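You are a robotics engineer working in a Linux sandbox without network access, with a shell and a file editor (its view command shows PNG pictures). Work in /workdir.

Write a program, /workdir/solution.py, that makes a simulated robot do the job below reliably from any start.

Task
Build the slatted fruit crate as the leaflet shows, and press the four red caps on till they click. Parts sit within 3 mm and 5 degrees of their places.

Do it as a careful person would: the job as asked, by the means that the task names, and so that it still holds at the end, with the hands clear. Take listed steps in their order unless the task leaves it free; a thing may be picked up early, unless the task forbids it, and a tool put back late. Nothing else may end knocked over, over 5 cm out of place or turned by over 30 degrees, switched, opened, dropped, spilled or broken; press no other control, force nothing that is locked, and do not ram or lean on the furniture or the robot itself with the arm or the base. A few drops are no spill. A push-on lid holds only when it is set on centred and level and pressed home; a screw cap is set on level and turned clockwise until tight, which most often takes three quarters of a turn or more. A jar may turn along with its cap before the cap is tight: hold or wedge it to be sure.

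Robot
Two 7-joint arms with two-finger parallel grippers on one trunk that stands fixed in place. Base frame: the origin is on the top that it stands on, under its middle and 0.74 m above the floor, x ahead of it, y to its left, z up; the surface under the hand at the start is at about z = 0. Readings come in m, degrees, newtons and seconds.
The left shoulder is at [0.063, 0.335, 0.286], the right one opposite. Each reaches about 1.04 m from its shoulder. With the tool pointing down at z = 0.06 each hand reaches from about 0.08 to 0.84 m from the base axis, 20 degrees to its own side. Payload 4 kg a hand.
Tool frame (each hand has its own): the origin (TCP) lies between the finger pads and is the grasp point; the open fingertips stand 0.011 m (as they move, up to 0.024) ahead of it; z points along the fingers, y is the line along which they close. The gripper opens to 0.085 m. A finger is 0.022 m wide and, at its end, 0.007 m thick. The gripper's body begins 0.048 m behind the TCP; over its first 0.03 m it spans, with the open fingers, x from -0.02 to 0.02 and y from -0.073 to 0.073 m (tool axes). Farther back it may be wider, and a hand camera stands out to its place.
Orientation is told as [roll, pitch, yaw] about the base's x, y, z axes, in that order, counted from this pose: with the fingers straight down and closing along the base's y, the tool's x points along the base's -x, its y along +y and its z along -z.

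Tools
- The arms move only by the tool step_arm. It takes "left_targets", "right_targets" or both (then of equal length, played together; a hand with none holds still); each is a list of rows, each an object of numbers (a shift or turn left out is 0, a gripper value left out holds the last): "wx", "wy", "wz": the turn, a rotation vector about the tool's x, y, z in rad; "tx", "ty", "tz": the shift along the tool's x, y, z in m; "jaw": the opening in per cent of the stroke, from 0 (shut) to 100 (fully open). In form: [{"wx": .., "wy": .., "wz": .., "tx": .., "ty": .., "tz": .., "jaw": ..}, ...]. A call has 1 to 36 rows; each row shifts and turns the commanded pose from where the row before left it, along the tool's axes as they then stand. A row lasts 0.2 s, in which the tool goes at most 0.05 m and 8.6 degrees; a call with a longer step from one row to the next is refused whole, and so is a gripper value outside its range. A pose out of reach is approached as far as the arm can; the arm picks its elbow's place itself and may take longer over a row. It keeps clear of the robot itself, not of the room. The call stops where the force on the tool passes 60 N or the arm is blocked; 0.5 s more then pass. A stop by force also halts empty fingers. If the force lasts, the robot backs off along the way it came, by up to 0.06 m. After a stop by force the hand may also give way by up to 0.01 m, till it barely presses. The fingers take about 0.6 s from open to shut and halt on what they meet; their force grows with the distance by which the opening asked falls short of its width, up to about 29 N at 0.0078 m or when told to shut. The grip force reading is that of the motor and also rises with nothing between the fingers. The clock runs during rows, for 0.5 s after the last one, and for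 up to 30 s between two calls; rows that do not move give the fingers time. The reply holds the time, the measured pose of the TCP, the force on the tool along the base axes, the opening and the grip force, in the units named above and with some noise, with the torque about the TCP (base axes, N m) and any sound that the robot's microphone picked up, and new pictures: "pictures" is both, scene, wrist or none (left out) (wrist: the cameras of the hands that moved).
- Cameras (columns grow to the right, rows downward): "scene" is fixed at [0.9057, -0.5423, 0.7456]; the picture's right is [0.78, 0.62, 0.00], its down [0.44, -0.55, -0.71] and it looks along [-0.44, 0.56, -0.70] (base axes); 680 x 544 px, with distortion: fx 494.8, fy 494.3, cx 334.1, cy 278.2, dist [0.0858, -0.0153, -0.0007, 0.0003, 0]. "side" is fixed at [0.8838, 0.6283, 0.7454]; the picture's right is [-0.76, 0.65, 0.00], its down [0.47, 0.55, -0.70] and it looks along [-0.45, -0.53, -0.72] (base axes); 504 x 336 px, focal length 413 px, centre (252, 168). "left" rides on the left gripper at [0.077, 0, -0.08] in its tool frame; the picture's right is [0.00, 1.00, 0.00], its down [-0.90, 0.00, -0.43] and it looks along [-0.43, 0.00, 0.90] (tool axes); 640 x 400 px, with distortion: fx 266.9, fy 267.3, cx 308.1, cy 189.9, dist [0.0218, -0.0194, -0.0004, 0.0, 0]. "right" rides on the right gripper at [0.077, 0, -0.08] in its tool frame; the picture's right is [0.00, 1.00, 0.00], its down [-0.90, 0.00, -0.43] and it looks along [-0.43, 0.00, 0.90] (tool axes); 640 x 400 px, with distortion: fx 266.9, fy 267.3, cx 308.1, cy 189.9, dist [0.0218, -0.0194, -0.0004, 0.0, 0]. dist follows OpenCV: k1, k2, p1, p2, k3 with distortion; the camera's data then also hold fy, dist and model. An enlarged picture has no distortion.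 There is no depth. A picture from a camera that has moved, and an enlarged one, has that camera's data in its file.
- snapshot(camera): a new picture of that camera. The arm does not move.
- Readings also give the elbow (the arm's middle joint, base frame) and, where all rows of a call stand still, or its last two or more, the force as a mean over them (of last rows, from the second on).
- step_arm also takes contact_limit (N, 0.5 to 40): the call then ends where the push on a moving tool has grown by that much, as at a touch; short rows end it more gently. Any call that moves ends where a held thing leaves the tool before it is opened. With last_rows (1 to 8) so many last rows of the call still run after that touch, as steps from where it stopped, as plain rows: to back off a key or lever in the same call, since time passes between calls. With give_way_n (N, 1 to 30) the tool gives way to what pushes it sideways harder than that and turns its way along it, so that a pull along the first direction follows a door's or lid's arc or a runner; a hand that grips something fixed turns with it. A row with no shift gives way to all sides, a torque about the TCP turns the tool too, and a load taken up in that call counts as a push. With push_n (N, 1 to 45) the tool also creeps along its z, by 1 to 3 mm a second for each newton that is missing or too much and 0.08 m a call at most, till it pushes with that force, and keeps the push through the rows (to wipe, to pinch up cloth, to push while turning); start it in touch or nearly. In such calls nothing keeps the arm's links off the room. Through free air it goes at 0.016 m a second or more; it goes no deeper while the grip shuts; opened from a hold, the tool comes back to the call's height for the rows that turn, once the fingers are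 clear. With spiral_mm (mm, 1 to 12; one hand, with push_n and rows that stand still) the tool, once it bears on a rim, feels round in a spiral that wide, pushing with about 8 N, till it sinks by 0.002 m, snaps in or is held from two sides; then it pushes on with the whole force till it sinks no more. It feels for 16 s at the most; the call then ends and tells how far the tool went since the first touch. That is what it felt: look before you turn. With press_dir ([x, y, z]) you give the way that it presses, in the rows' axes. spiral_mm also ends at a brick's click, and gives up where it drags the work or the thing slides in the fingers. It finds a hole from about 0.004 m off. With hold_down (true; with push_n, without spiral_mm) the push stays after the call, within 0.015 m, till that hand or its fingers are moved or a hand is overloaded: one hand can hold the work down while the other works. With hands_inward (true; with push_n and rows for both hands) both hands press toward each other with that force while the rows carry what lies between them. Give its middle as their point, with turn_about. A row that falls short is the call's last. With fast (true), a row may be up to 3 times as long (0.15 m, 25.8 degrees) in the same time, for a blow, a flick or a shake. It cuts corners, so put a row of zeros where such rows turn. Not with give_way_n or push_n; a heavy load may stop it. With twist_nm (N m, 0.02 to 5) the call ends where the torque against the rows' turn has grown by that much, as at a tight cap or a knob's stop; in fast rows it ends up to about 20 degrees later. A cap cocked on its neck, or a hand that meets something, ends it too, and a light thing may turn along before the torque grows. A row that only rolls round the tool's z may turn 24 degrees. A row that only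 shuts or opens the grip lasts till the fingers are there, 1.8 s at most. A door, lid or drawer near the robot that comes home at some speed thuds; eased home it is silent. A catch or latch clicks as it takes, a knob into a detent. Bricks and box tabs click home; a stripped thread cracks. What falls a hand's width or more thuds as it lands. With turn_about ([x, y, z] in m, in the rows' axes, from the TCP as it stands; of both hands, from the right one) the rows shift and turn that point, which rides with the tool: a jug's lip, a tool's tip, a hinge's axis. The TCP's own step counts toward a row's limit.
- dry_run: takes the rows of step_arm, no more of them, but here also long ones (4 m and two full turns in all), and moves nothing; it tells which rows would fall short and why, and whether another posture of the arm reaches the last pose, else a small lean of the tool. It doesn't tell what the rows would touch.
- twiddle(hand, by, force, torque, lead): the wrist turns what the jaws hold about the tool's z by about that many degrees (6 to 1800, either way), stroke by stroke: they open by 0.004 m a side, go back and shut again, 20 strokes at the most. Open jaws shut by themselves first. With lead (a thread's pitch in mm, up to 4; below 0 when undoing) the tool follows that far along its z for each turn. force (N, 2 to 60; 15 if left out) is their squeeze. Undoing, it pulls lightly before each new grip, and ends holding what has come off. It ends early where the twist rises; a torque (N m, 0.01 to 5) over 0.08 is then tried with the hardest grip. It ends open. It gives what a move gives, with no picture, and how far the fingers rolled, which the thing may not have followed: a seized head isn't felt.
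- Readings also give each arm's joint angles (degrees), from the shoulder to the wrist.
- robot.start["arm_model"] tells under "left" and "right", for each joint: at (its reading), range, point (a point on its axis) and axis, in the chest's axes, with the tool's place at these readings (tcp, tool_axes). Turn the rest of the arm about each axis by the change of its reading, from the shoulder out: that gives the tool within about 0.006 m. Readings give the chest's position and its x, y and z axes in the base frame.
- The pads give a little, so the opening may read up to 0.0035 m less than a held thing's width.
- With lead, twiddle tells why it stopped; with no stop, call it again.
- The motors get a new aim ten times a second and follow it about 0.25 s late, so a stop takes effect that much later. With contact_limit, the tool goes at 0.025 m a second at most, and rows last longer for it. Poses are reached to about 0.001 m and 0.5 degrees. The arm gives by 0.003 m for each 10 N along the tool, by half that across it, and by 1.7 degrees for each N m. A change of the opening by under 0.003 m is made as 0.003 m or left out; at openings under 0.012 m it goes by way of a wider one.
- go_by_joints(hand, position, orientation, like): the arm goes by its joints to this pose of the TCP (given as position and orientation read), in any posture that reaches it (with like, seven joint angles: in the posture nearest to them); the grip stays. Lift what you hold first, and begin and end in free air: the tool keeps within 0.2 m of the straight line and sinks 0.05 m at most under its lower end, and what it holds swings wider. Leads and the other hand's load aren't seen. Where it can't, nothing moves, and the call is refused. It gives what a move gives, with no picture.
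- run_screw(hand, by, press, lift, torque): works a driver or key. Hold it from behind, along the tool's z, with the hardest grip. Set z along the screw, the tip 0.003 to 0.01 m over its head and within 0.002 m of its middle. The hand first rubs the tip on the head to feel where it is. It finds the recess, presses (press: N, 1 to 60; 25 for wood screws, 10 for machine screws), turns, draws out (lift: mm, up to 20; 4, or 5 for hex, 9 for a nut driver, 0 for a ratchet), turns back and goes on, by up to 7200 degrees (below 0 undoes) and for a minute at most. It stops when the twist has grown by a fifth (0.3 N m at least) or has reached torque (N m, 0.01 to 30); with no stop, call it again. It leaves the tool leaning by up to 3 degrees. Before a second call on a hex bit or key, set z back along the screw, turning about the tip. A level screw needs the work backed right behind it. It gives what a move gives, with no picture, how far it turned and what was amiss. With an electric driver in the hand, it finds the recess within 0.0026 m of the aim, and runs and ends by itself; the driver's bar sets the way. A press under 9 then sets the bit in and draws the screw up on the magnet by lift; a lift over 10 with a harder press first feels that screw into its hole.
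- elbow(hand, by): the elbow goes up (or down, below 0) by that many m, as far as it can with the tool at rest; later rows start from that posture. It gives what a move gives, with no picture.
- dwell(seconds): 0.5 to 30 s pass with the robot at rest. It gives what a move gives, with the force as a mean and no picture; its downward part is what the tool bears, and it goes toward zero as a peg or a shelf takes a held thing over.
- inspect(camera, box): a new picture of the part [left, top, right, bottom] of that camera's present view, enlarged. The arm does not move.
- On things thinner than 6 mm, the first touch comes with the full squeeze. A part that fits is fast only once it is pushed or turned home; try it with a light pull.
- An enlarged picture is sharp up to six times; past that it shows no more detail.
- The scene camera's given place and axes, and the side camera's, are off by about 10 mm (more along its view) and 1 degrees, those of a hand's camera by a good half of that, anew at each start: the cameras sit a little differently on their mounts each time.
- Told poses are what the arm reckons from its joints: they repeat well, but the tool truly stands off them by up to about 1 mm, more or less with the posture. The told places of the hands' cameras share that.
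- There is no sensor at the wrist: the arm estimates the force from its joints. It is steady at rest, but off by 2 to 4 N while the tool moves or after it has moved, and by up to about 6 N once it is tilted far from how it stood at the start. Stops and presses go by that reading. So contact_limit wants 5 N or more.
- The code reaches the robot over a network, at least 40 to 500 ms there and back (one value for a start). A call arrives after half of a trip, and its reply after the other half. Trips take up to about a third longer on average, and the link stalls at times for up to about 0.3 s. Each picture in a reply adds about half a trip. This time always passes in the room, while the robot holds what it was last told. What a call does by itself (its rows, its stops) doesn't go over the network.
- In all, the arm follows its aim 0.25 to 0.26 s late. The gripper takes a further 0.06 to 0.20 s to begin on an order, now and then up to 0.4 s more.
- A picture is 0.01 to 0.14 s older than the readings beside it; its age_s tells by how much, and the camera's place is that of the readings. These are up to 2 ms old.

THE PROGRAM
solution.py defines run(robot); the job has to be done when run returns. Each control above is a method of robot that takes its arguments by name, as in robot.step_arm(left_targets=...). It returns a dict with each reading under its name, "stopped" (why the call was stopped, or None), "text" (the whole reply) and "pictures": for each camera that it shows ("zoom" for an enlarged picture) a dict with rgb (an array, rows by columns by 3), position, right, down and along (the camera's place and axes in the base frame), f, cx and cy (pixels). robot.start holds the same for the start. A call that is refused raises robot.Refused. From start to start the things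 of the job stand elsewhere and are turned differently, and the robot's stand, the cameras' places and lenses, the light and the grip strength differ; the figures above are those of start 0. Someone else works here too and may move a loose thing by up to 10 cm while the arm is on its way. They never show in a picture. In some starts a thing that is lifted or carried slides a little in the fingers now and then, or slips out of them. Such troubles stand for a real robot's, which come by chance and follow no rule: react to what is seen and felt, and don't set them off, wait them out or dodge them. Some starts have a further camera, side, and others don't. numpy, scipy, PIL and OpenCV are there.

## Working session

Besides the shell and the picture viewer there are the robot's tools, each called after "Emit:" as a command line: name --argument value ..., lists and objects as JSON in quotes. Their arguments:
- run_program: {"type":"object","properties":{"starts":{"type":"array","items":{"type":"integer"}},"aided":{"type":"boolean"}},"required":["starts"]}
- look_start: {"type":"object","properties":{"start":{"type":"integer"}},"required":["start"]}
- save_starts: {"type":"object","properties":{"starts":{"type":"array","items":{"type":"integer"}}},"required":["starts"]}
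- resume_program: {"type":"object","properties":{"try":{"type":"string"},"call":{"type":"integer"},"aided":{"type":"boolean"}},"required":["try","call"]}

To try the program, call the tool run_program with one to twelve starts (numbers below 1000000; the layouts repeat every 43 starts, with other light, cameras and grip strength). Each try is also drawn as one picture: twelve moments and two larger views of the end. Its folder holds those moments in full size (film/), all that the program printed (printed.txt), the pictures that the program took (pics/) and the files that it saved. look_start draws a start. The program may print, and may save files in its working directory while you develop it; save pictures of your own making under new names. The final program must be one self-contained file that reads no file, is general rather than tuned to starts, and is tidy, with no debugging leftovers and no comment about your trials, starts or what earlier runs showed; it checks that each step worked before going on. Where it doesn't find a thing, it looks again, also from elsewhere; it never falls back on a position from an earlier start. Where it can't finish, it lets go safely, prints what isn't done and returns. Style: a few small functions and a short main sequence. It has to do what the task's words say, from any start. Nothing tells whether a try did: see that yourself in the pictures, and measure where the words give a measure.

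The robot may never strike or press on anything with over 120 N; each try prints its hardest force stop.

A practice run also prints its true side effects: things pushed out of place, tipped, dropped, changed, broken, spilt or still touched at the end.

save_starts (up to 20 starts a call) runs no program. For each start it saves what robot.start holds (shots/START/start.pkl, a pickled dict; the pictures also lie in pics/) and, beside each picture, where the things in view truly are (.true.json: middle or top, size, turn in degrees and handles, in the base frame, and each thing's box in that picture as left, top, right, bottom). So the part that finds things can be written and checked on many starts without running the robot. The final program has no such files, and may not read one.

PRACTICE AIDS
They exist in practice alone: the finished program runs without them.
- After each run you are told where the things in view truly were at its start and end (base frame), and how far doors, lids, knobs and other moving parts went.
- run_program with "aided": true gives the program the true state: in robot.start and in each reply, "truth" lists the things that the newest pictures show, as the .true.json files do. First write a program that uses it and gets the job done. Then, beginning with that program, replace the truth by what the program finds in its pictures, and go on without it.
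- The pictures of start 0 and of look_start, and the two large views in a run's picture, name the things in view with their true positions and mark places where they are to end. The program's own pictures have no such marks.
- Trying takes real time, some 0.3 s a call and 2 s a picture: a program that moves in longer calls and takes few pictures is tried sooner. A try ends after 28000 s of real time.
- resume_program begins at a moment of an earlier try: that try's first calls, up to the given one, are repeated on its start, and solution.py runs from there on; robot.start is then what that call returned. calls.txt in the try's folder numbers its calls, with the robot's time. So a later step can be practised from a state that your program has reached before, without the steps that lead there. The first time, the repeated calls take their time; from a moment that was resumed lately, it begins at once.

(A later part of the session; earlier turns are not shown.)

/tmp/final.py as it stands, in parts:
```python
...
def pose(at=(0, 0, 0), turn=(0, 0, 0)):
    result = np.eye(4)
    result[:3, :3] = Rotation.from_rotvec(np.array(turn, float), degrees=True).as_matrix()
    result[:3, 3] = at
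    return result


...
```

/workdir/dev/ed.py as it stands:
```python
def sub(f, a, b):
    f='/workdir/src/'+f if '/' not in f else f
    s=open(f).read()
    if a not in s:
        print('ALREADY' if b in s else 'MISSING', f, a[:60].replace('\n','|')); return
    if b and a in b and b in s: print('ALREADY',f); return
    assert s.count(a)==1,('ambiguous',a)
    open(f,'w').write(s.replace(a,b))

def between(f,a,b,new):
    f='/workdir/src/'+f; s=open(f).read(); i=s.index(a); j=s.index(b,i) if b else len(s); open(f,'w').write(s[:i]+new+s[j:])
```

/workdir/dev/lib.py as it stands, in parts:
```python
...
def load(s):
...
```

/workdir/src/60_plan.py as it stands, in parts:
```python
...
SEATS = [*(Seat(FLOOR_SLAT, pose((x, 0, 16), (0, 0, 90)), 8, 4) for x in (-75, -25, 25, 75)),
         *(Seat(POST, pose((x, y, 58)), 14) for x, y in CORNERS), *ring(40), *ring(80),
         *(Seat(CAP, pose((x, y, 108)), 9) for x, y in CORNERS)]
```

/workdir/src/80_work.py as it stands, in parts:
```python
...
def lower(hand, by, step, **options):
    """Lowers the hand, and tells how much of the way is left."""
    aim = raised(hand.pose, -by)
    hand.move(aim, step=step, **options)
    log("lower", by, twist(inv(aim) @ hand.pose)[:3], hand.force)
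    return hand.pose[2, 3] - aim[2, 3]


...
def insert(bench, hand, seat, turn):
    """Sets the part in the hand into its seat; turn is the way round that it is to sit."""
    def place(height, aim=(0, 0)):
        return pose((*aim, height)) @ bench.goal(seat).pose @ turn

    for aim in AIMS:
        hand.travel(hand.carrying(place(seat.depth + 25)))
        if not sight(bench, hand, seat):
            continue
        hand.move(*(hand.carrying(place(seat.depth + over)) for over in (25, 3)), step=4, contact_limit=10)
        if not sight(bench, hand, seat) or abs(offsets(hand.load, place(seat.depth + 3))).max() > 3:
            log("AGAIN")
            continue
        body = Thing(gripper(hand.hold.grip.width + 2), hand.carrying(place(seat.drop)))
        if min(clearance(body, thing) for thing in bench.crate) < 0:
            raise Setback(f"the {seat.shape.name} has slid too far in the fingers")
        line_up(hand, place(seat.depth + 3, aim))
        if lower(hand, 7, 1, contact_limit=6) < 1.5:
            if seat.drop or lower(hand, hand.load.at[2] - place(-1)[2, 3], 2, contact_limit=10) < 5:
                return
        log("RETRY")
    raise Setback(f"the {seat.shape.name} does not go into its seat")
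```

```bash
cd /workdir && cat src/20_shapes.py src/25_models.py src/30_vision.py
```

```text
# ---------------------------------------------------------------- models

def box(x, y, z):
    """A box from its three spans; a single number is a span about zero."""
    return np.array([s if isinstance(s, tuple) else (-s / 2, s / 2) for s in (x, y, z)], float).T


def mirrored(axes, *boxes):
    signs = product(*[(1, -1) if axis in axes else (1,) for axis in "xyz"])
    return list(np.unique([np.sort(b * s, axis=0) + 0.0 for s in signs for b in boxes], axis=0))


def socket(x, y, outer, inner, z):
    o, i = outer / 2, inner / 2
    return [b + (x, y, 0) for b in mirrored("xy", box((i, o), outer, z), box(inner, (i, o), z))]


def gap(boxes, points):
    """How far each point is from the nearest of the boxes; below zero within one."""
    least = np.full(points.shape[:-1], np.inf)
    for low, high in boxes:
        least = np.minimum(least, np.maximum(low - points, points - high).max(-1))
    return least


def box_edges(boxes, step):
    """Points on the outer edges of a union of boxes, each with the normals of its two faces."""
    edges = []
    for b, (i, j), (si, sj) in product(boxes, combinations(range(3), 2), product((0, 1), repeat=2)):
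        k = 3 - i - j
        count = max(2, round((b[1, k] - b[0, k]) / step))
        points = np.zeros((count, 3))
        points[:, i], points[:, j] = b[si, i], b[sj, j]
        points[:, k] = np.linspace(*b[:, k], 2 * count + 1)[1::2]
        m, n = np.eye(3)[i] * (2 * si - 1), np.eye(3)[j] * (2 * sj - 1)
        outer = np.all([gap(boxes, points + 0.1 * d) > 0 for d in (m + n, m - n, n - m)], 0)
        edges += [(p, m, n) for p in points[outer]]
    return edges


def disc_edges(radius, low, high):
    edges = []
    for around in range(0, 360, 8):
        before, out, after = (turned(z=around + d)[:3, 0] for d in (-4, 0, 4))
        edges += [(out * radius + UP * high, out, UP), (out * radius + UP * low, out, -UP)]
        edges += [(out * radius + UP * z, before, after) for z in np.arange(low + 2, high - 2, 2)]
    return edges


class Shape:
    """Boxes and a disc. The turns in alike leave it as it is; edges within the vague boxes are not used."""

    def __init__(self, name, colour, boxes=(), disc=None, step=3, bevel=0.5, alike=((0, 0, 0),), vague=()):
        self.name, self.colour, self.bevel = name, colour, bevel
        self.alike = [turned(*t) for t in alike]
        edges = box_edges(boxes, step)
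        if disc:
            edges += disc_edges(*disc)
            boxes = [*boxes, *(box(*2 * disc[0] * turned(z=a)[:2, 0], disc[1:]) for a in (15, 35, 55, 75))]
        self.boxes, edges = np.array(boxes), np.array(edges)
        self.edges = edges[gap(vague, edges[:, 0]) > 0]
        self.points = self.edges[:, 0]
        self.inner = self.points - 2 * unit(self.edges[:, 1] + self.edges[:, 2])
        self.bounds = np.array([self.points.min(0), self.points.max(0)])
        self.corners, self.box_corners = grid(*self.bounds.T), np.array([grid(*b.T) for b in self.boxes])
        self.feelers = np.vstack([self.points, *self.box_corners])


class Thing:
    def __init__(self, shape, place):
        self.shape, self.pose = shape, place

    @property
    def at(self):
        return self.pose[:3, 3]

    @property
    def corners(self):
        return apply(self.pose, self.shape.corners)

    @property
    def points(self):
        return apply(self.pose, self.shape.points)

    def gap(self, points):
        return gap(self.shape.boxes, apply(inv(self.pose), points))

    def hides(self, eye, points, slack=0):
        """Which of the points this thing covers, from more than the slack before them, as seen from the eye."""
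        eye, points = apply(inv(self.pose), eye), apply(inv(self.pose), points)
        pace, far = 1 / unit(points - eye + 1e-9), norm(points - eye, axis=1) - slack

        def crosses(boxes, rays):
            a, b = ((boxes[:, k, :, None] - eye[:, None]) * pace[rays].T for k in (0, 1))
            enter, leave = np.minimum(a, b).max(1), np.maximum(a, b).min(1)
            return ((enter < leave) & (enter < far[rays]) & (enter > 0)).any(0)

        hidden = crosses(self.shape.bounds[None], slice(None))
        if hidden.any():
            hidden[hidden] = crosses(self.shape.boxes, hidden)
        return hidden


def clearance(a, b, enough=6):
    """The room between two things, up to what is enough."""
    least = enough
    for one, other in ((a, b), (b, a)):
        points = apply(inv(one.pose) @ other.pose, other.shape.feelers)
        points = points[gap([one.shape.bounds], points) < enough]
        if len(points):
            least = min(least, gap(one.shape.boxes, points).min())
    return least


def side_slat(name, colour, length):
    end, ramp = box((length / 2 - 22, length / 2), 6, 40), box((length / 2 - 31, length / 2 - 21), 8, 42)
    return Shape(name, colour, mirrored("x", box(length - 44, 6, 30), end), alike=HALF_TURNS, vague=mirrored("x", ramp))


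def tray(name, width, slat, fittings, slots=()):
    jaws = [box(7, 12, (8, 21)) + (x + side, slat.bounds[1, 0] - 11, 0) for x in RACK for side in (-7, 7)]
    return Tray(Shape(name, "blue", [box(320, width, (0, 8))], step=6),
                Shape(name + " fittings", "pale", mirrored("y", *jaws, *fittings), step=4),
                [*slots, *((slat, pose((x, 0, 28), (0, 0, 90))) for x in RACK)])


def fingertip(width):
    """How far the fingertips stand ahead of the TCP at this opening."""
    return np.sqrt(57.5 ** 2 - (width / 2 - 5.7) ** 2) - 33


@cache
def gripper(width, with_body=True):
    y, t = width / 2, fingertip(width)
    finger = [box(23, (y, y + 7.5), (t - 38, t)), box(22, (y + 7, y + 13), (t - 45, t - 5)),
              box(16, (y + 7, y + 15), (t - 45, t - 20)), box(40, (y + 1, y + 15), (t - 70, t - 37)),
              box(28, (y, y + 33), (t - 70, t - 41))]
    body = [box(40, 2 * y + 76, (-90, -52)), box(80, 120, (-105, -78)), box(96, 96, (-340, -100)),
            box((-66, 0), 70, (-130, -83)), box((0, 82), 104, (-170, -130)), box((66, 104), 44, (-125, -74))]
    return Shape("hand", "black", mirrored("y", *finger, *body * with_body), step=8)


Tray = namedtuple("Tray", "board fittings slots")
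HALF_TURNS = [(0, 0, 0), (180, 0, 0), (0, 180, 0), (0, 0, 180)]
RACK = (-140, -105, -70, -35)
FRAME = Shape("frame", "brown", step=4, boxes=mirrored(
    "xy", *socket(115, 87, 34, 16.6, (0, 20)), box((106, 124), (78, 96), (0, 4)), box((102, 128), 140, (0, 20)),
    box(196, (75.7, 100), (0, 20)), box(196, (62, 76), (0, 12)),
    *(box(x, (62, 76), (12, 20)) for x in (16.6, (41.7, 58.3), (91.7, 98)))))
FLOOR_SLAT = Shape("floor slat", "pale", [box(150, 32, 8)], alike=HALF_TURNS)
LONG_SLAT = side_slat("long slat", "pale", 214)
END_SLAT = side_slat("green slat", "green", 158)
POST = Shape("post", "brown", disc=(5, 43, 52), step=2.5, alike=[(0, 0, a) for a in range(0, 360, 90)], boxes=mirrored(
    "xy", box((3.7, 13), (3.7, 13), (-38, 43)), box(14.4, 14.4, (-38, 43)), box(15.6, 15.6, (-52, -38))))
CAP = Shape("cap", "red", disc=(17.7, -7, 7), bevel=1.5, alike=[(0, 0, a) for a in range(0, 360, 15)])
LOOK_ALIKE = {POST: [turned(z=30), turned(z=60), pose(10 * UP), pose(-10 * UP),
                     *(pose(z * UP, (180, 0, 0)) for z in (-9, 12, 3))],
              CAP: [turned(x=60), turned(y=60)],
              **dict.fromkeys((FLOOR_SLAT, LONG_SLAT, END_SLAT), [turned(x=60), pose((15, 0, 0)), pose((-15, 0, 0))])}
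WOOD_TRAY = tray("wood tray", 228, LONG_SLAT, [box(8, 210, (8, 16)) + (x, 0, 0) for x in (25.5, 130.5)],
                 [(FLOOR_SLAT, pose((78, y, 20))) for y in (-81, -27, 27, 81)])
POST_TRAY = tray("post tray", 200, END_SLAT, [b for y in (26, 78) for b in socket(40, y, 34, 17, (8, 24))])


# ---------------------------------------------------------------- measuring in pictures

# Colours as log(red / green) and log(green / blue) against the table top, lit and shaded.
HUES = {"table": [(0, 0), (0.14, 0.06), (-0.03, 0.1)], "blue": [(-0.28, -0.3), (-0.4, -0.15)],
        "green": [(-0.5, 0.43)], "pale": [(0.13, 0.28), (0.2, 0.45), (0.25, 0.65)],
        "brown": [(0.36, 0.42), (0.45, 0.65), (0.55, 0.95)], "red": [(1.0, 0.1)]}
LABEL = {name: k for k, name in enumerate([*HUES, "black"])}
LIKENESS = np.array([[1 if a == b else 0.4 * ({a, b} == {"pale", "brown"}) for a in LABEL] for b in LABEL])
SURE = 0.5  # A thing is taken to be there when this share of its outline is seen.


class View:
    """An undistorted picture, its camera's pose, a colour label per pixel and the hands in it."""

    def __init__(self, picture, place, white=1, hands=()):
        self.pose, self.hands = place, hands
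        self.f, self.centre = picture["f"], np.array([picture["cx"], picture["cy"]]) - 0.3
        self.image = ((picture["rgb"] + 4.0) / white).astype(np.float32)
        self.size = np.array(self.image.shape[1::-1])
        smooth = cv2.GaussianBlur(self.image, (0, 0), 0.9)
        red, green, blue = np.log(smooth).transpose(2, 0, 1)
        off = [np.min([(red - green - a) ** 2 + 0.5 * (green - blue - b) ** 2 for a, b in hues], 0)
               for hues in HUES.values()]
        self.labels = np.argmin(off, 0).astype(np.uint8)
        self.labels[(smooth.max(2) < 0.4) & (self.labels == LABEL["table"])] = LABEL["black"]

    @property
    def eye(self):
        return self.pose[:3, 3]

    def project(self, points):
        local = apply(inv(self.pose), points)
        return self.f * local[..., :2] / np.maximum(local[..., 2:], 1) + self.centre

    def shows(self, points, others=()):
        pixels = self.project(points)
        seen = ((pixels > 3) & (pixels < self.size - 4)).all(-1)
        for thing in (*self.hands, *others):
            if seen.any():
                seen[seen] = ~thing.hides(self.eye, points[seen], slack=0 if thing in self.hands else 3)
        return seen

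    def index(self, pixels):
        u, v = np.moveaxis(np.clip(np.rint(pixels), 0, self.size - 1).astype(int), -1, 0)
        return v, u

    def pixels(self, points):
        """The index of the pixels in which any of the points are seen."""
        return self.index(self.project(points[self.shows(points)]))

    def covered(self, things):
        """A mask of the pixels that the things fill."""
        mask = np.zeros_like(self.labels)
        for thing in things:
            for corners in self.project(apply(thing.pose, thing.shape.box_corners)):
                cv2.fillConvexPoly(mask, cv2.convexHull(np.rint(corners).astype(np.int32)), 1)
        return cv2.dilate(mask, np.ones((5, 5))) > 0

    def table_colour(self):
        pixels = self.image[self.pixels(grid(*WORK_SPACE[:2], [0]))]
        plain = (pixels.min(1) > 0.62 * pixels.max(1)) & (pixels.sum(1) > np.median(pixels.sum(1)))
        return np.median(pixels[plain], 0)


def visible_edges(view, thing, others):
    """The thing's edge points that the view shows: place, way across the edge, and whether on the outline."""
    shape, turn = thing.shape, thing.pose[:3, :3]
    points, m, n = thing.points, shape.edges[:, 1] @ turn.T, shape.edges[:, 2] @ turn.T
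    ray, outside = unit(view.eye - points), points + 0.25 * (m + n)
    facing = (dot(m, ray) > 0.03).astype(int) + (dot(n, ray) > 0.03)
    keep = (facing == 1) | ((facing == 2) & (dot(m, n) < 0.5))
    keep[keep] = view.shows(outside[keep], [other for other in others if other is not thing])
    keep[keep] = ~thing.hides(view.eye, outside[keep])
    points, m, n, ray, outline = points[keep], m[keep], n[keep], ray[keep], facing[keep] == 1
    across = unit(np.cross(np.cross(m, n), ray))
    across *= np.where(dot(across, m + n) < 0, -1, 1)[:, None]
    core = points - shape.bevel * (m + n) / (1 + dot(m, n))[:, None]
    return core + shape.bevel * np.where(outline[:, None], across, unit(m + n)), across, outline


class Scan:
    """The colour steps that a view shows within some reach (mm) across a thing's edges."""

    def __init__(self, view, thing, others, reach):
        self.view, self.thing = view, thing
        self.points, self.across, self.outline = visible_edges(view, thing, others)
        self.offsets = self.strength = np.zeros((0, 1))
        pixels = view.project(self.points)
        normal = unit((self.across @ view.pose[:3, :3])[:, :2])
        self.scale = dot(view.project(self.points + 0.1 * self.across) - pixels, normal) * 10
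        if len(pixels):
            self.find_steps(pixels, normal, reach)

    def find_steps(self, pixels, normal, reach):
        half, inside = int(min(reach * np.median(self.scale), 90)) + 6, min(0.4, 1 / reach)
        line = pixels[:, None] + np.arange(-half, half + 1)[:, None] * normal[:, None]
        along = normal[:, None, ::-1] * (1, -1) * np.clip(0.3 * self.scale, 0.6, 3)[:, None, None]
        profile = np.mean([cv2.remap(self.view.image, (line + k * along).astype(np.float32), None, cv2.INTER_LINEAR,
                                     borderMode=cv2.BORDER_REPLICATE) for k in range(-2, 3)], 0)
        slope = norm(ndimage.gaussian_filter1d(profile, 1.2, 1, order=1), axis=2)
        before, here, after = slope[:, 2:-4], slope[:, 3:-3], slope[:, 4:-2]
        contrast = (here / (norm(profile[:, 3:-3], axis=2) + 0.15)) ** 2
        own = LIKENESS[LABEL[self.thing.shape.colour], self.view.labels[self.view.index(line)]]
        inner, outer = own[:, :-6], own[:, 6:]
        fitting = np.where(self.outline[:, None], inner * (1 - (1 - inside) * outer), inside * np.maximum(inner, outer))
        strength = ((here > before) & (here >= after)) * contrast / (contrast + 0.02 ** 2) * (inside / 10 + fitting)
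        between = np.clip(0.5 * (before - after) / np.minimum(before - 2 * here + after, -1e-9), -1, 1)
        offsets = (np.arange(3 - half, half - 2) + between) / self.scale[:, None]
        best = np.argsort(-strength, axis=1)[:, :5]
        self.offsets, self.strength = (np.take_along_axis(a, best, 1) for a in (offsets, strength))

    def levers(self, about):
        """How far each edge point moves across its edge for a shift and turn in the given axes."""
        across = self.across @ about[:3, :3]
        return np.c_[across, np.radians(np.cross(apply(inv(about), self.points), across))]

    def match(self, moved, spread):
        """For each edge point, the offset of the likeliest step, its weight and its spread."""
        spread = np.hypot(spread, 0.7 / self.scale)
        weights = self.strength * np.exp(-0.5 * ((self.offsets - moved[:, None]) / spread[:, None]) ** 2)
        best = np.arange(len(weights)), weights.argmax(1)
        return self.offsets[best], weights[best], spread


class Freedom:
    """Things or views whose poses may be off by one shift and turn, in the given axes or each in its own."""

    def __init__(self, members, shift, turn, axes=None):
        self.members, self.axes = members, axes
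        self.doubt = np.r_[np.ones(3) * shift, np.ones(3) * turn]

    def about(self, member):
        return member.pose if self.axes is None else self.axes

    def levers(self, scan):
        if scan.view in self.members:
            return -scan.levers(self.about(scan.view))
        return scan.levers(self.about(scan.thing)) * (scan.thing in self.members)

    def move(self, change):
        for member in self.members:
            member.pose = self.about(member) @ pose(change[:3], change[3:]) @ inv(self.about(member)) @ member.pose


def solve(scans, freedoms, off, spreads):
    """The changes of the freedoms, already off their expected values, that lay the edges on the steps."""
    levers = [np.hstack([freedom.levers(scan) for freedom in freedoms]) for scan in scans]
    prior = 10 / np.concatenate([freedom.doubt for freedom in freedoms]) ** 2
    change = np.zeros(len(prior))
    for spread in spreads:
        normal, pull = np.diag(prior), -prior * off
        for scan, lever in zip(scans, levers):
            offset, weight, width = scan.match(lever @ change, spread)
            weighted = lever.T * weight / np.minimum(width, 1) ** 2
            normal, pull = normal + weighted @ lever, pull + weighted @ offset
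        change = np.linalg.solve(normal, pull)
    return change


def adjust(things, views, freedoms, others=(), reach=4):
    """Moves the freedoms till the things' edges, which may be off by the reach, agree with the views."""
    rounds, off = 2 + (reach > 2) + (reach > 5), np.zeros(6 * len(freedoms))
    covers = {*things, *others}
    for spreads in np.geomspace(reach / 2, 0.15, 4 * rounds).reshape(rounds, 4):
        scans = [Scan(view, thing, covers, 2 * spreads[0]) for view in views for thing in things]
        change = solve([scan for scan in scans if len(scan.points)], freedoms, off, spreads)
        off += change
        for freedom, own in zip(freedoms, change.reshape(-1, 6)):
            freedom.move(own)


def agreement(thing, views, others=(), spread=0.5, inner=False):
    """The share of the thing's visible outline, and inner edges if asked, that the views show where expected."""
    found = []
    for view in views:
        scan = Scan(view, thing, others, 2 * spread)
        found += list(scan.match(np.zeros(len(scan.points)), spread)[1][scan.outline | inner] > 0.2)
    return sum(found) / (len(found) + 2)


def fit(thing, views, others=(), reach=4):
    adjust([thing], views, [Freedom([thing], reach, 3 * reach)], others, reach)
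    return agreement(thing, views, others)
```

```bash
cd /workdir && cat src/40_search.py; cat dev/t9.py dev/t12.py dev/t17.py dev/sh.py dev/lib.py
```

```text
# ---------------------------------------------------------------- finding things

CELL = 3
WORK_SPACE = np.arange(270, 830, CELL), np.arange(-690, 690, CELL), np.arange(1, 150, CELL)
ORIGIN = np.array([axis[0] for axis in WORK_SPACE])
# Ways in which a thing may stand: the axes along which, and those about which, it is free.
FLAT, UPRIGHT, ANYHOW = np.array([[(1, 1, 0), (0, 0, 1)], [(1, 1, 1), (0, 0, 1)], [(1, 1, 1), (1, 1, 1)]])


class Hull:
    """The cells over the table that the views do not see through, and the colours in which they are seen."""

    def __init__(self, views):
        self.views, self.labels = views, [self.sure_labels(view) for view in views]
        self.layers = [self.carve(grid(*WORK_SPACE[:2], [z]).astype(np.int16)) for z in WORK_SPACE[2]]

    def carve(self, cells):
        through = np.zeros(len(cells))
        for view, labels in zip(self.views, self.labels):
            through += labels[view.index(view.project(cells))] == LABEL["table"]
            cells, through = cells[through < 2], through[through < 2]
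        return cells

    @staticmethod
    def sure_labels(view):
        table = view.labels == LABEL["table"]
        unsure = view.covered(view.hands) | (table & ~ndimage.binary_erosion(table, np.ones((3, 3))))
        return np.where(np.pad(~unsure[1:-1, 1:-1], 1), view.labels, LABEL["black"])

    def field(self, colour, known=()):
        """For each cell, how far the views agree that it holds something of the colour that is not yet known."""
        field, votes = np.zeros([len(axis) for axis in WORK_SPACE], np.float32), {}
        for view, labels in zip(self.views, self.labels):
            own, explained = labels == LABEL[colour], view.covered([k for k in known if k.shape.colour == colour])
            ground = ~own & np.isin(labels, (LABEL["table"], LABEL["blue"]))
            votes[view] = np.dstack([own & ~explained, own & explained, labels != LABEL["black"], ground])
        for cells in self.layers:
            new, old, seen, ground = sum(votes[view][view.index(view.project(cells))] for view in self.views).T
            share = (new + old / 5) / (seen + 1) * (new + old >= min(2, len(self.views)))
            field[tuple(((cells - ORIGIN) // CELL).T)] = share * 0.4 ** ground
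        return field


def seeds(shape, field, probes, free, random, count=20000):
    """Random poses, most of them lying square, that have a point of the shape in a well filled cell."""
    turns = random.uniform(0, 360, (count, 3)) * free[1]
    turns[:count // 2, :2] = turns[:count // 2, :2] // 90 * 90
    turns = Rotation.from_euler("xyz", turns, degrees=True).as_matrix()
    layers = field[:, :, :int(shape.bounds[1, 2] // CELL)] if free is FLAT else field
    cells = np.argwhere(layers >= 0.5 * layers.max()) * CELL + ORIGIN
    return (random.choice(cells, count) - dot(turns, random.choice(probes, (count, 1)))) * free[0], turns


def search(shape, field, free):
    """The pose in which the shape lies most fully within the field, by many random climbs."""
    random = np.random.default_rng(int(field.sum()))
    probes = random.permutation(shape.inner)[:80]
    arms = np.sqrt(dot(probes, probes)[:, None] - probes ** 2).max(0)

    def scores(at, turns):
        points = at[:, None] + probes @ turns.transpose(0, 2, 1)
        return ndimage.map_coordinates(field, np.moveaxis((points - ORIGIN) / CELL, -1, 0), order=1).mean(1)

    at, turns = seeds(shape, field, probes, free, random)
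    score = np.hstack([scores(*some) for some in zip(np.split(at, 20), np.split(turns, 20))])
    for count, step in ((1500, 8), (300, 4), (60, 2), (10, 1)):
        at, turns, score = (a[np.argsort(-score)[:count]] for a in (at, turns, score))
        for _ in range(30):
            shift, turn = random.normal(0, step, (2, count, 3)) * random.integers(2, size=(2, count, 3)) * free[:, None]
            tried = at + dot(turns, shift[:, None]), turns @ Rotation.from_rotvec(turn / arms).as_matrix()
            new = scores(*tried)
            better = new > score
            at[better], turns[better], score[better] = tried[0][better], tried[1][better], new[better]
    return pose(at[score.argmax()], Rotation.from_matrix(turns[score.argmax()]).as_rotvec(degrees=True))


def flat_freedom(things, shift, rise=0.001):
    return Freedom(things, (shift, shift, rise), (0.001, 0.001, shift / 2), things[0].pose)


def find_tray(hull, known):
    """The board and fittings of a tray that is not yet known, and the slats that are in its slots."""
    place, tries = search(POST_TRAY.board, hull.field("blue", known) + hull.field("pale", known) / 2, FLAT), []
    for shift, model, yaw in product(SIDEWAYS * (30, 45, 0), (WOOD_TRAY, POST_TRAY), (0, 180)):
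        things = [Thing(shape, place @ pose(shift, yaw * UP)) for shape in (model.board, model.fittings)]
        for reach in (30, 6):
            adjust(things[:1], hull.views, [flat_freedom(things, reach)], known, reach)
        tries.append((sum(agreement(thing, hull.views, known) for thing in things), model, things))
        if tries[-1][0] > 1.15:
            break
    _, model, things = max(tries, key=lambda t: t[0])
    slats = [Thing(shape, things[0].pose @ slot) for shape, slot in model.slots]
    log("tray", things[0].shape.name, things[0].at, np.array([t[0] for t in tries]))
    return things, [slat for slat in slats if fit(slat, hull.views, known + things + slats) > SURE]


def best_fit(part, places, fitter):
    """Fits the part from each of the poses, keeps the best outcome and tells how well that agrees."""
    outcomes = []
    for part.pose in places:
        outcomes.append((fitter(), part.pose))
    score, part.pose = max(outcomes, key=lambda outcome: outcome[0])
    return score


def on_its_peg(part):
    return part.shape is POST and part.pose[2, 2] < -0.95


def right_way_round(cap, view, known):
    """Above zero where the view shows the cap's plain top or its dark hole on the side that the model has it."""
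    facing = unit(apply(inv(cap.pose), view.eye))[2]
    points = apply(cap.pose, grid((-8, 0, 8), (-8, 0, 8), [7 * np.sign(facing)]))
    shades = view.image[view.index(view.project(points))].sum(1)
    return facing * view.shows(points, known)[4] * (shades[4] / np.median(shades) - 0.8)


def recognise(part, views, known):
    """Fits the part, also in the poses that look much like its own, and tells how well it agrees."""
    def fitter():
        return fit(part, views, known, reach=10) + agreement(part, views, known, inner=True) - on_its_peg(part)

    best_fit(part, [part.pose @ change for change in (pose(), *LOOK_ALIKE[part.shape])], fitter)
    if part.shape is CAP and sum(right_way_round(part, view, known) for view in views) < 0:
        part.pose = part.pose @ turned(x=180)
    log("recognise", part.shape.name, agreement(part, views, known), part.at, part.pose[:3, 2])
    return fit(part, views, known)


def can_be(part, views, known):
    """Whether the part is seen from two sides, and neither floats in the air nor lies within a known thing."""
    within = max(np.mean(thing.gap(apply(part.pose, part.shape.inner)) < 0) for thing in known)
    aloft = min(part.points[:, 2].min(), *(clearance(part, thing, 40) for thing in known))
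    return within < 0.2 and aloft < 40 and sum(view.shows(part.points).mean() for view in views) > 1.8


def damp(field, where, by):
    cells = np.argwhere(field > 0)
    field[tuple(cells[where(cells * CELL + ORIGIN)].T)] *= by


def find_part(shape, hull, known, beyond):
    """A part of the shape that is neither among the known things nor beyond the table, if there is one."""
    whole, found = hull.field(shape.colour, known), {SURE: None}
    damp(whole, lambda cells: beyond(cells) > 20, 0)
    clumps, _ = ndimage.label(whole > 0.25)
    furniture = 1 + np.flatnonzero(np.bincount(clumps[:, :, -1].flat)[1:] > 200)
    whole[np.isin(clumps, furniture)] = 0
    ways = [(free, whole.copy()) for free in {POST: (UPRIGHT, ANYHOW), CAP: (UPRIGHT,)}.get(shape, (ANYHOW,))]
    for tries, (free, field) in product(range(7), ways):
        rough = Thing(shape, search(shape, field, free))
        part = Thing(shape, rough.pose)
        score = recognise(part, hull.views, known)
        if can_be(part, hull.views, known) and beyond(part.at) < 5:
            found[score] = part
        if max(found) > 0.7:
            break
        damp(field, lambda cells: rough.gap(cells) < 2 + 2 * tries, 0.6)
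    return found[max(found)]


exec(open('/workdir/dev/sh.py').read())
for a in sys.argv[1:]:
    r,n=a.split(':'); b=mkbench(r,int(n)); k=b.undone()[0]; seat=SEATS[k]; goal=Thing(seat.shape,raised(b.goal(seat).pose,seat.drop))
    parts=[p for p in b.loose if p.shape is seat.shape]
    print(a,k,goal.at,'over goal',[t.shape.name for t in lying_over(goal,b.loose,3)],'ends',len(holds(b.hands,goal,b.obstacles)))
    for p in parts: print('  ',p.at,p.pose[:3,2],[t.shape.name for t in lying_over(p,b.loose)],len(holds(b.hands,p,b.obstacles)),pplan(best_plan(b.hands,p,goal,b.obstacles),goal))
exec(open('/workdir/dev/sh.py').read())
ims=[]
for a in sys.argv[2:]:
    r,n=a.split(':'); V,T,O=get(r,int(n),sys.argv[1])
    ims+=[overlay(v,T*int(os.environ.get('O',1)),1,O) for v in V]
sheet(ims,int(os.environ.get('C',3)),scale=float(os.environ.get('S',.6)))
exec(open('/workdir/dev/sh.py').read())
for a in sys.argv[1:]:
    r,n=a.split(':'); b=mkbench(r,int(n)); k=b.undone()[0]; seat=SEATS[k]; goal=Thing(seat.shape,raised(b.goal(seat).pose,seat.drop))
    k=[n for n in range(20) if n not in b.fitted][0]; seat=SEATS[k]; goal=Thing(seat.shape,raised(b.goal(seat).pose,seat.drop))
    for p in [p for p in b.loose if p.shape is seat.shape]:
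        t=time.time(); h=b.easiest(pinches(p),p); s=way_out(p,b.things); g=b.easiest(touches(p),p)
        print(a,p.at,'pinch',h and h.opening,'shift',s,'touch',g and (g.hand.name,(p.pose@g.grip.pose)[:3,3],brief(p.pose@g.grip.pose)),round(time.time()-t))
        p.pose=pose(s)@p.pose; print('   then',pplan(best_plan(b.hands,p,goal,b.obstacles),goal))
"""sh.py run n [n ...] : overlays of the shows made at these call numbers -> v/a.png"""
exec(open('/workdir/dev/lib.py').read())
def shows(run):
    f=open(run+'/shows.pkl','rb')
    while True:
        try: yield pickle.load(f)
        except EOFError: return
def rundir(r): return sorted(glob.glob('/workdir/runs/*'+r))[-1]
def picmap(run):
    ns=[int(l.split()[0]) for l in open(run+'/calls.txt') if 'inspect' in l]
    return dict(zip(ns,sorted(glob.glob(run+'/pics/*_zoom.png'),key=lambda f:int(os.path.basename(f).split('_')[0]))))
def mkviews(run,s):
    pm=picmap(run); V=[]
    for n,P,white,state in s['views']:
        j=json.load(open(pm[n][:-3]+'json')); pic=dict(rgb=cv2.imread(pm[n])[...,::-1],f=j.get('f',j.get('fx')),cx=j['cx'],cy=j['cy'])
        V.append(View(pic,P,white,[Thing(gripper(round(w),b),p) for p,w,b in state]))
    return V,[Thing(SH[n],p) for n,p in s['things']],[Thing(SH[n],p) for n,p in s['others']]
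def get(r,n,tag=None):
    run=rundir(r); return mkviews(run,[s for s in shows(run) if s['n']<=n and tag in (None,s['tag'])][-1])
def sheet(ims,cols,out='/workdir/v/a.png',scale=1):
    h=max(i.shape[0] for i in ims);w=max(i.shape[1] for i in ims);rows=[]
    for k in range(0,len(ims),cols):
        r=ims[k:k+cols];h=max(i.shape[0] for i in r);R=np.zeros((h,w*cols,3),np.uint8)
        for c,i in enumerate(r):R[:i.shape[0],c*w:c*w+i.shape[1]]=i
        rows.append(R)
    cv2.imwrite(out,cv2.resize(np.vstack(rows),None,fx=scale,fy=scale,interpolation=cv2.INTER_AREA))
if __name__=='__main__' and sys.argv[0].endswith('sh.py'):
    ims=[]
    for n in sys.argv[2:]:
        V,T,O=get(sys.argv[1],int(n))
        for v in V:
            im=overlay(v,T,1,O); cv2.putText(im,n,(4,16),0,.6,(0,255,255),2); ims.append(im)
    sheet(ims,min(len(ims),int(os.environ.get('C',2))),scale=float(os.environ.get('S',1)))
def mkbench(r,n):
    """a Bench as known at the last full show up to call n"""
    run=rundir(r); s=[s for s in shows(run) if s['n']<=n and len(s['things'])+len(s['others'])>20][-1]
    T=[Thing(SH[k],p) for k,p in s['things']+s['others']]
    b=Bench.__new__(Bench); st=Stub(int(run.split('start')[-1])%43); b.hands=[Hand(st,'right',-1),Hand(st,'left',1)]
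    b.frame=[t for t in T if t.shape is FRAME][0]; b.trays=[t for t in T if 'tray' in t.shape.name]; b.fitted={}; b.loose=[]; b.clicked={}
    for t in T:
        if t.shape in GRIPS:
            k=[k for k,seat in enumerate(SEATS) if sits(b,t,seat)]
            if k: b.fitted[k[0]]=t
            else: b.loose.append(t)
    return b
def pplan(p,goal):
    return p and (round(float(p.cost),1),p.part.at,[(h.hand.name,h.opening,round(float(h.cost),1),brief(t.pose@h.grip.pose)) for h,t in ((p.first,p.part),(p.last,goal))])
import pickle,sys,time,glob,json,os
for f in sorted(glob.glob('/workdir/src/*.py')): exec(compile(open(f).read(),f,'exec'))
sys.path.insert(0,'/workdir')
from mont import mont
from tools_list import things as true_things
np.set_printoptions(precision=2,suppress=True,linewidth=200)
def campose(pic):
    T=np.eye(4);T[:3,:3]=Rotation.from_matrix(np.array([pic['right'],pic['down'],pic['along']]).T).as_matrix();T[:3,3]=1000*np.array(pic['position']);return T
def overlay(v,things,s=1,others=()):
    im=cv2.resize(np.clip(v.image[...,::-1]*190,0,255).astype(np.uint8),None,fx=s,fy=s,interpolation=cv2.INTER_CUBIC)
    for t in things:
        sc=Scan(v,t,[*things,*others],1)
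        if not len(sc.points): continue
        ok=sc.match(np.zeros(len(sc.points)),.5)[1]>.12
        for p,o in zip(v.project(sc.points),ok): cv2.circle(im,tuple(np.rint(((p+.5)*s-.5)*16).astype(int)),12,(0,255,0) if o else (255,0,255),-1,cv2.LINE_AA,4)
    return im
PAL=np.array([(220,220,220),(200,120,40),(40,160,40),(130,220,240),(30,90,170),(40,40,230),(0,0,0)],np.uint8)
def labels(v): return PAL[v.labels]
def load(s):
    run=sorted(f for f in glob.glob(f'/workdir/runs/*_start{s}/L.pkl'))[-1]
    L=pickle.load(open(run,'rb')); st=pickle.load(open(f'/workdir/shots/{s}/start.pkl','rb')); V=[]
    W={k:View(p,campose(p)).table_colour() for k,p in st['pictures'].items()}
    for l in L:
        i={'left':0,'right':1}.get(l['cam'])
        told=campose(st['pictures'][l['cam']]) if i is None else l['hands'][i][0]@MOUNT
        v=View(l['pic'],told,W[l['cam']],[Thing(gripper(round(w),k!=i),P) for k,(P,w) in enumerate(l['hands'])])
        v.told=told;v.tag=l['tag'];v.cam=l['cam'];v.truth=l['truth'];V.append(v)
    return V
SH={s.name:s for s in(FRAME,FLOOR_SLAT,LONG_SLAT,END_SLAT,POST,CAP,*WOOD_TRAY[:2],*POST_TRAY[:2])}
class Stub:
    def __init__(s,n): s.start=pickle.load(open(f'/workdir/shots/{n}/start.pkl','rb'))
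def brief(T): a,y,l=stance(T); return '%d/%d'%(y,norm(l))

def log(*a):
    if os.environ.get('V'): print(*[round(float(x),2) if isinstance(x,float) else x for x in a])
def show(*a): pass
```

```bash
cd /workdir && for r in 028_start45 028_start58 028_start62; do ./L $r | grep -A400 "plan 4 " | grep -B400 -m1 "plan 8 " | grep -E "lower|plan|check [4-7] " | head -24; echo; done
```

```text
[173] plan 4 9.43 [('left', 38, ([521.71, 305.45, 102.16]), 0.09, ([0.18, 0.01])), ('left', 38, ([587.66, 25.8 , 98.03]), -4.45, ([-0., -0.]))]
[190] lower 7 [0. 0. 0.2] [-0.1 -0.9 -1.1]
[191] lower 10.23 [-0.12 -0.1 -1.23] [1.2 -0.4 3.7]
[200] check 4 0.89 [0.16 -0.4 -0.01 0.14 0.04 -0.26]
[206] plan 5 10.99 [('left', 38, ([484.96, 255.74, 99.4 ]), 8.33, ([1.72, -12.03])), ('left', 38, ([569.43, -147.95, 97.51]), -4.45, ([-0.93, -11.96]))]
[222] lower 7 [-0.24 0.19 1.18] [-0.6 -0.4 1.5]
[223] lower 9.98 [0.22 0.29 -0.44] [-0.2 0.2 0.8]
[232] check 4 0.87 [-0.15 -0.6 -0.55 0.15 0.14 -0.36]
[232] check 5 0.86 [-0.6 0.38 -0.43 0.11 -0.05 -0.05]
[238] plan 6 22.81 [('left', 38, ([662.63, 163.39, 37.01]), 14.65, ([-0.25, -0.03])), ('right', 38, ([358.66, 43.15, 98.03]), -4.40, ([0., -0.]))]
[270] lower 7 [-0.18 0.22 -0.1 ] [-1. -1. 2.1]
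[271] lower 11.01 [0.17 -0.31 -1.32] [-3.1 -2.6 5.1]
[280] check 4 0.86 [0.02 -0.37 -0.16 -0.07 -0.07 -0.55]
[280] check 5 0.82 [-0.66 0.02 -0.67 -0.1 0.04 -0.17]
[280] check 6 0.81 [-0.45 -0.18 0.08 -0.03 -0.16 -0.02]
[288] plan 7 23.43 [('left', 38, ([581.22, 214.68, 37.22]), 77.17, ([0.04, -0.36])), ('right', 38, ([344.72, -129.68, 98.03]), -4.41, ([0., 0.]))]
[319] lower 7 [0.11 0.09 0.6 ] [0.6 -2.5 0.7]
[320] lower 10.32 [-0.25 -0.48 -1.22] [-0.8 -1.1 4.5]
[329] check 4 0.85 [-0. -0.38 -0.16 0.02 0.03 -0.45]
[329] check 5 0.83 [-0.45 0.2 -0.61 0.09 -0.03 -0.02]
[329] check 6 0.81 [-0.46 -0.4 -0.22 -0.13 -0. 0.27]
[329] check 7 0.81 [0.07 -0.33 -0.39 0.08 -0.02 -0.42]
[335] plan 8 0.66 [('right', 18, ([343.35, 224.7 , 47.91]), 91.64, ([-0.09, 0.26])), ('right', 18, ([581.25, -58.65, 59.44]), 85.64, ([0., -0.]))]

[229] plan 4 9.54 [('left', 38, ([520.52, 305.21, 102.22]), 6.67, ([-0.02, -0.25])), ('left', 38, ([515.29, -105.86, 98.03]), -0.12, ([-0., 0.]))]
[248] lower 7 [-0.5 -0.1 0.5] [-0.4 0.5 -0.7]
[249] lower 10.49 [0.51 0.4 -1.59] [0.3 1.3 3.4]
[258] check 4 0.79 [-0.2 0.04 0.08 -0.23 -0.03 -0.08]
[264] plan 5 9.45 [('left', 38, ([532.03, 201.73, 102.31]), 6.75, ([-0.08, -0.25])), ('left', 38, ([342.2 , -105.45, 98.03]), -0.12, ([-0., -0.]))]
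[281] lower 7 [0.6 0.5 0.5] [0.4 0.2 -0.1]
[282] lower 10.35 [-0.29 -0.1 -1.45] [0.3 0.1 1.9]
[291] check 4 0.78 [-0.2 0.18 0.29 -0.13 0.06 -0.1 ]
[291] check 5 0.84 [0.4 0.17 -0.31 0.05 0.05 0.1 ]
[297] plan 6 22.15 [('left', 38, ([648.82, 223.99, 37.58]), 13.80, ([-0.18, -0.14])), ('right', 38, ([516.69, 124.38, 98.03]), -0.09, ([-0., -0.]))]
[325] lower 7 [0. 0.4 -0.3] [-1.3 1.2 1.9]
[326] lower 11.01 [0.3 -0.2 -1.11] [2.2 0.7 5.2]
[335] check 4 0.73 [-0.01 -0.25 -0.29 -0.34 -0.27 -0.3 ]
[335] check 5 0.76 [0.12 -0.08 0.14 -0. 0.29 -0.34]
[335] check 6 0.85 [-0.25 -0.03 -0.16 0.08 0.07 -0.33]
[343] plan 7 23.97 [('left', 38, ([452.62, 402.75, 29.34]), 10.10, ([-0.21, -0.22])), ('right', 38, ([341.74, 124.45, 98.03]), -0.08, ([-0., 0.]))]
[373] lower 7 [-0.4 -0.3 -0.1] [-1.3 0.9 2. ]
[374] lower 9.98 [-0.11 -0.1 -1.18] [-1.1 1.5 5.6]
[383] check 4 0.75 [-0.18 -0.08 -0.49 -0.19 -0.22 -0.17]
[383] check 5 0.77 [0.27 -0.03 0.51 0.06 0.04 -0.24]
[383] check 6 0.84 [-0.37 -0.18 0.04 -0.03 0.17 -0.23]
[383] check 7 0.83 [0.09 -0.25 0.39 0. 0.07 0.24]
[391] plan 8 0.14 [('left', 18, ([344.86, 257.31, 47.58]), -83.52, ([-0.23, 0.41])), ('left', 18, ([430.27, -105.61, 59.44]), -0.35, ([-0., 0.]))]

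[216] plan 4 10.89 [('left', 38, ([580.49, 255.45, 101.64]), 0.68, ([-0.01, -12.13])), ('left', 38, ([556.42, -151.99, 97.51]), -5.86, ([-1.23, -11.94]))]
[232] lower 7 [-0.24 0.42 0.36] [1. 0.9 -0.3]
[233] lower 10.55 [0.21 -0.39 -1.24] [0.6 -1.1 1.4]
[242] check 4 0.85 [0.01 -0.02 -0.53 0.03 0.08 -0.12]
[248] plan 5 9.43 [('left', 38, ([541.39, 179.74, 99.95]), -9.32, ([-0.11, -0.08])), ('left', 38, ([388.49, -135.5 , 98.03]), -5.94, ([-0., -0.]))]
[265] lower 7 [-0.29 0.13 0.8 ] [-0.3 0. 1.4]
[266] lower 9.9 [0.27 -0.33 -0.6 ] [0.5 0.6 1.4]
[275] check 4 0.84 [-0.23 0.27 -0.73 0.1 0.15 -0. ]
[275] check 5 0.83 [0.68 0.11 -0.07 0.17 0.03 0.39]
[281] plan 6 9.41 [('left', 38, ([594.7 , 352.82, 91.98]), -23.61, ([-0.06, -0.11])), ('left', 38, ([585.67, 75.34, 98.03]), -5.83, ([-0., -0.]))]
[301] lower 7 [0.21 0.08 0.5 ] [0.8 0.7 0.3]
[302] lower 10.58 [-0.11 0.01 -0.98] [0.3 -0.9 4.2]
[311] check 4 0.84 [-0.17 0.16 -0.53 0.03 0.05 -0.04]
[311] check 5 0.79 [0.64 -0.02 0.19 0.12 0.04 0.33]
[311] check 6 0.84 [-0.21 0.07 -0.29 0.04 0.09 -0.1 ]
[317] plan 7 9.46 [('left', 38, ([680.72, 359.59, 92.24]), -25.09, ([-0.1 , -0.01])), ('left', 38, ([412.63, 92.84, 98.03]), -5.94, ([-0., 0.]))]
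[336] lower 7 [-0.18 0.22 -0.1 ] [0.3 -0.3 0.7]
[337] lower 10.48 [0.16 -0.32 -1.08] [1.1 -0.6 3.8]
[346] check 4 0.81 [-0.07 0.23 -0.54 0.04 0.08 -0.04]
[346] check 5 0.8 [0.63 -0.07 0.09 0.17 0.1 0.24]
[346] check 6 0.84 [-0.08 0.28 -0.58 0.11 0.05 -0.24]
[346] check 7 0.71 [-0.34 -0.2 -0.31 0. 0.22 0.24]
[352] plan 8 0.39 [('left', 18, ([405.34, 227.65, 47.17]), -90.02, ([-0.2 , -0.05])), ('left', 18, ([477.42, -144.89, 59.44]), -6.14, ([-0., -0.]))]
```

```bash
cd /workdir && cat > /tmp/e1.py <<'EOF'
import sys; sys.path.insert(0,'/workdir/dev')
from ed import *
sub('60_plan.py','pose((x, y, 58)), 14)','pose((x, y, 58)), 14, 3)')
sub('80_work.py','if seat.drop or lower(hand, hand.load.at[2] - place(-1)[2, 3], 2, contact_limit=10) < 5:','if lower(hand, hand.load.at[2] - place(seat.drop or -1)[2, 3], 2, contact_limit=10) < 5:')
EOF
python3 /tmp/e1.py
cat > /tmp/j.py <<'EOF'
import numpy as np, glob, pickle
np.set_printoptions(precision=0,suppress=True,linewidth=200)
for n in range(30):
    st=pickle.load(open(f'/workdir/shots/{n}/start.pkl','rb'))
    print(n,np.array(st['left_joint angles']),np.array(st['left_position'])*1000,np.array(st['right_joint angles']),np.array(st['right_position'])*1000)
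print(st['arm_model']['left']['range'])
EOF
python3 /tmp/j.py
```

```text
0 [  32.   13.   65.   96.  -12.   78. -146.] [407. 454. 322.] [ 43.  21.  -3.  84.   1.  75. 134.] [376.  -7. 289.]
1 [  26.   24.   64.   97.  -23.   73. -136.] [447. 463. 262.] [ 50.  24.   1.  70.  -0.  86. 131.] [374.  38. 338.]
2 [  52.   16.   87.   96.  -16.   84. -143.] [400. 422. 343.] [ 34.  15.  -9.  84.   2.  81. 136.] [372. -54. 334.]
3 [  28.   36.   68.   90.  -34.   78. -136.] [511. 429. 246.] [ 19.  27. -22.  85.  10.  70. 137.] [454. -70. 244.]
4 [-39.  30. -89.  91.  30.  88. 129.] [404. 219. 339.] [  9.  24. -30.  90.  13.  69. 139.] [ 446. -112.  249.]
5 [  17.   22.   40.   94.  -15.   69. -154.] [486. 412. 251.] [ 26.  30. -17.  80.   9.  71. 136.] [459. -33. 242.]
6 [  22.   31.   60.   89.  -27.   76. -140.] [503. 449. 258.] [ 55.  18.  17.  90.  -6.  73. 142.] [374. -34. 283.]
7 [-44.  28. -76.  87.  27.  86. 148.] [454. 299. 330.] [ 36.  16.  -8.  82.   2.  83. 136.] [373. -47. 344.]
8 [  22.   29.   54.   77.  -23.   85. -150.] [532. 408. 312.] [ 45.  20.  -1.  78.   0.  82. 134.] [376.  -4. 330.]
9 [ -10.   14.   30.   94.   -7.   74. -139.] [398. 547. 294.] [ 51.  24.   4.  76.  -2.  80. 132.] [375.  34. 302.]
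10 [  36.   31.   65.   85.  -28.   81. -151.] [520. 351. 282.] [  6.  23. -35.  84.  13.  77. 138.] [ 445. -112.  295.]
11 [-45.  42. -80.  82.  41.  89. 148.] [511. 363. 293.] [ 41.  19.  -3.  89.   1.  72. 136.] [375. -29. 280.]
12 [ -19.   25.   24.   81.  -10.   76. -136.] [455. 599. 278.] [ 50.  23.   2.  73.  -1.  84. 132.] [374.  31. 327.]
13 [  20.   27.   58.   96.  -25.   71. -137.] [471. 467. 242.] [ 39.  19.  -6.  87.   2.  74. 134.] [375. -27. 292.]
14 [-21.  27. -51.  86.  21.  77. 148.] [489. 237. 283.] [-15.  32. -49.  86.  25.  73. 143.] [ 504. -205.  249.]
15 [  13.   17.   46.   96.  -13.   72. -145.] [435. 474. 280.] [ 43.  21.  -2.  90.   1.  70. 135.] [376. -18. 260.]
16 [114. -30.  70. 101.  28.  91. 133.] [364. 281. 349.] [ 43.  19.  -2.  81.   1.  80. 134.] [376. -14. 320.]
17 [-16.  25. -40.  90.  17.  72. 153.] [488. 240. 263.] [  8.  23. -33.  82.  12.  78. 139.] [ 448. -104.  302.]
18 [  34.   10.   67.   98.   -9.   78. -146.] [389. 462. 327.] [ 38.  19.  -6.  90.   2.  71. 135.] [374. -35. 272.]
19 [  37.   26.   78.   87.  -26.   87. -139.] [461. 425. 333.] [ 46.  22.  -0.  84.   0.  75. 134.] [376.   4. 284.]
20 [  30.   25.   52.   86.  -20.   79. -157.] [508. 361. 292.] [  4.  23. -36.  87.  14.  74. 139.] [ 444. -121.  283.]
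21 [-45.  38. -88.  92.  38.  87. 136.] [455. 298. 299.] [ 25.  13. -18.  89.   4.  78. 137.] [367. -79. 322.]
22 [  -1.    6.   33.   93.   -3.   82. -146.] [369. 507. 351.] [ 51.  26.   1.  78.  -0.  75. 130.] [373.  49. 273.]
23 [   4.   26.   41.   89.  -18.   72. -140.] [479. 510. 252.] [ 49.  24.  -0.  73.   0.  83. 130.] [374.  42. 319.]
24 [-48.  27. -70. 102.  27.  71. 151.] [434. 327. 252.] [ 40.  19.  -5.  86.   1.  75. 135.] [375. -25. 294.]
25 [  -4.    9.   27.   90.   -4.   82. -148.] [398. 498. 348.] [ 50.  26.  -0.  76.   0.  79. 130.] [374.  47. 296.]
26 [   0.   12.   22.   86.   -4.   83. -158.] [442. 445. 347.] [ 46.  22.  -0.  83.   0.  76. 134.] [376.   3. 290.]
27 [  -3.   19.   37.   92.  -12.   73. -138.] [426. 540. 283.] [ 52.  29.   1.  80.  -0.  71. 129.] [370.  64. 242.]
28 [  15.   20.   37.   86.  -12.   78. -157.] [490. 412. 301.] [ 36.  16.  -8.  81.   2.  83. 135.] [374. -41. 345.]
29 [  -2.    8.   30.   90.   -4.   83. -148.] [389. 497. 351.] [ 44.  21.  -2.  87.   1.  72. 134.] [376.  -9. 273.]
[[-175.0, 175.0], [-126.0, 126.0], [-175.0, 175.0], [2.0, 145.0], [-175.0, 175.0], [-117.0, 117.0], [-175.0, 175.0]]
```

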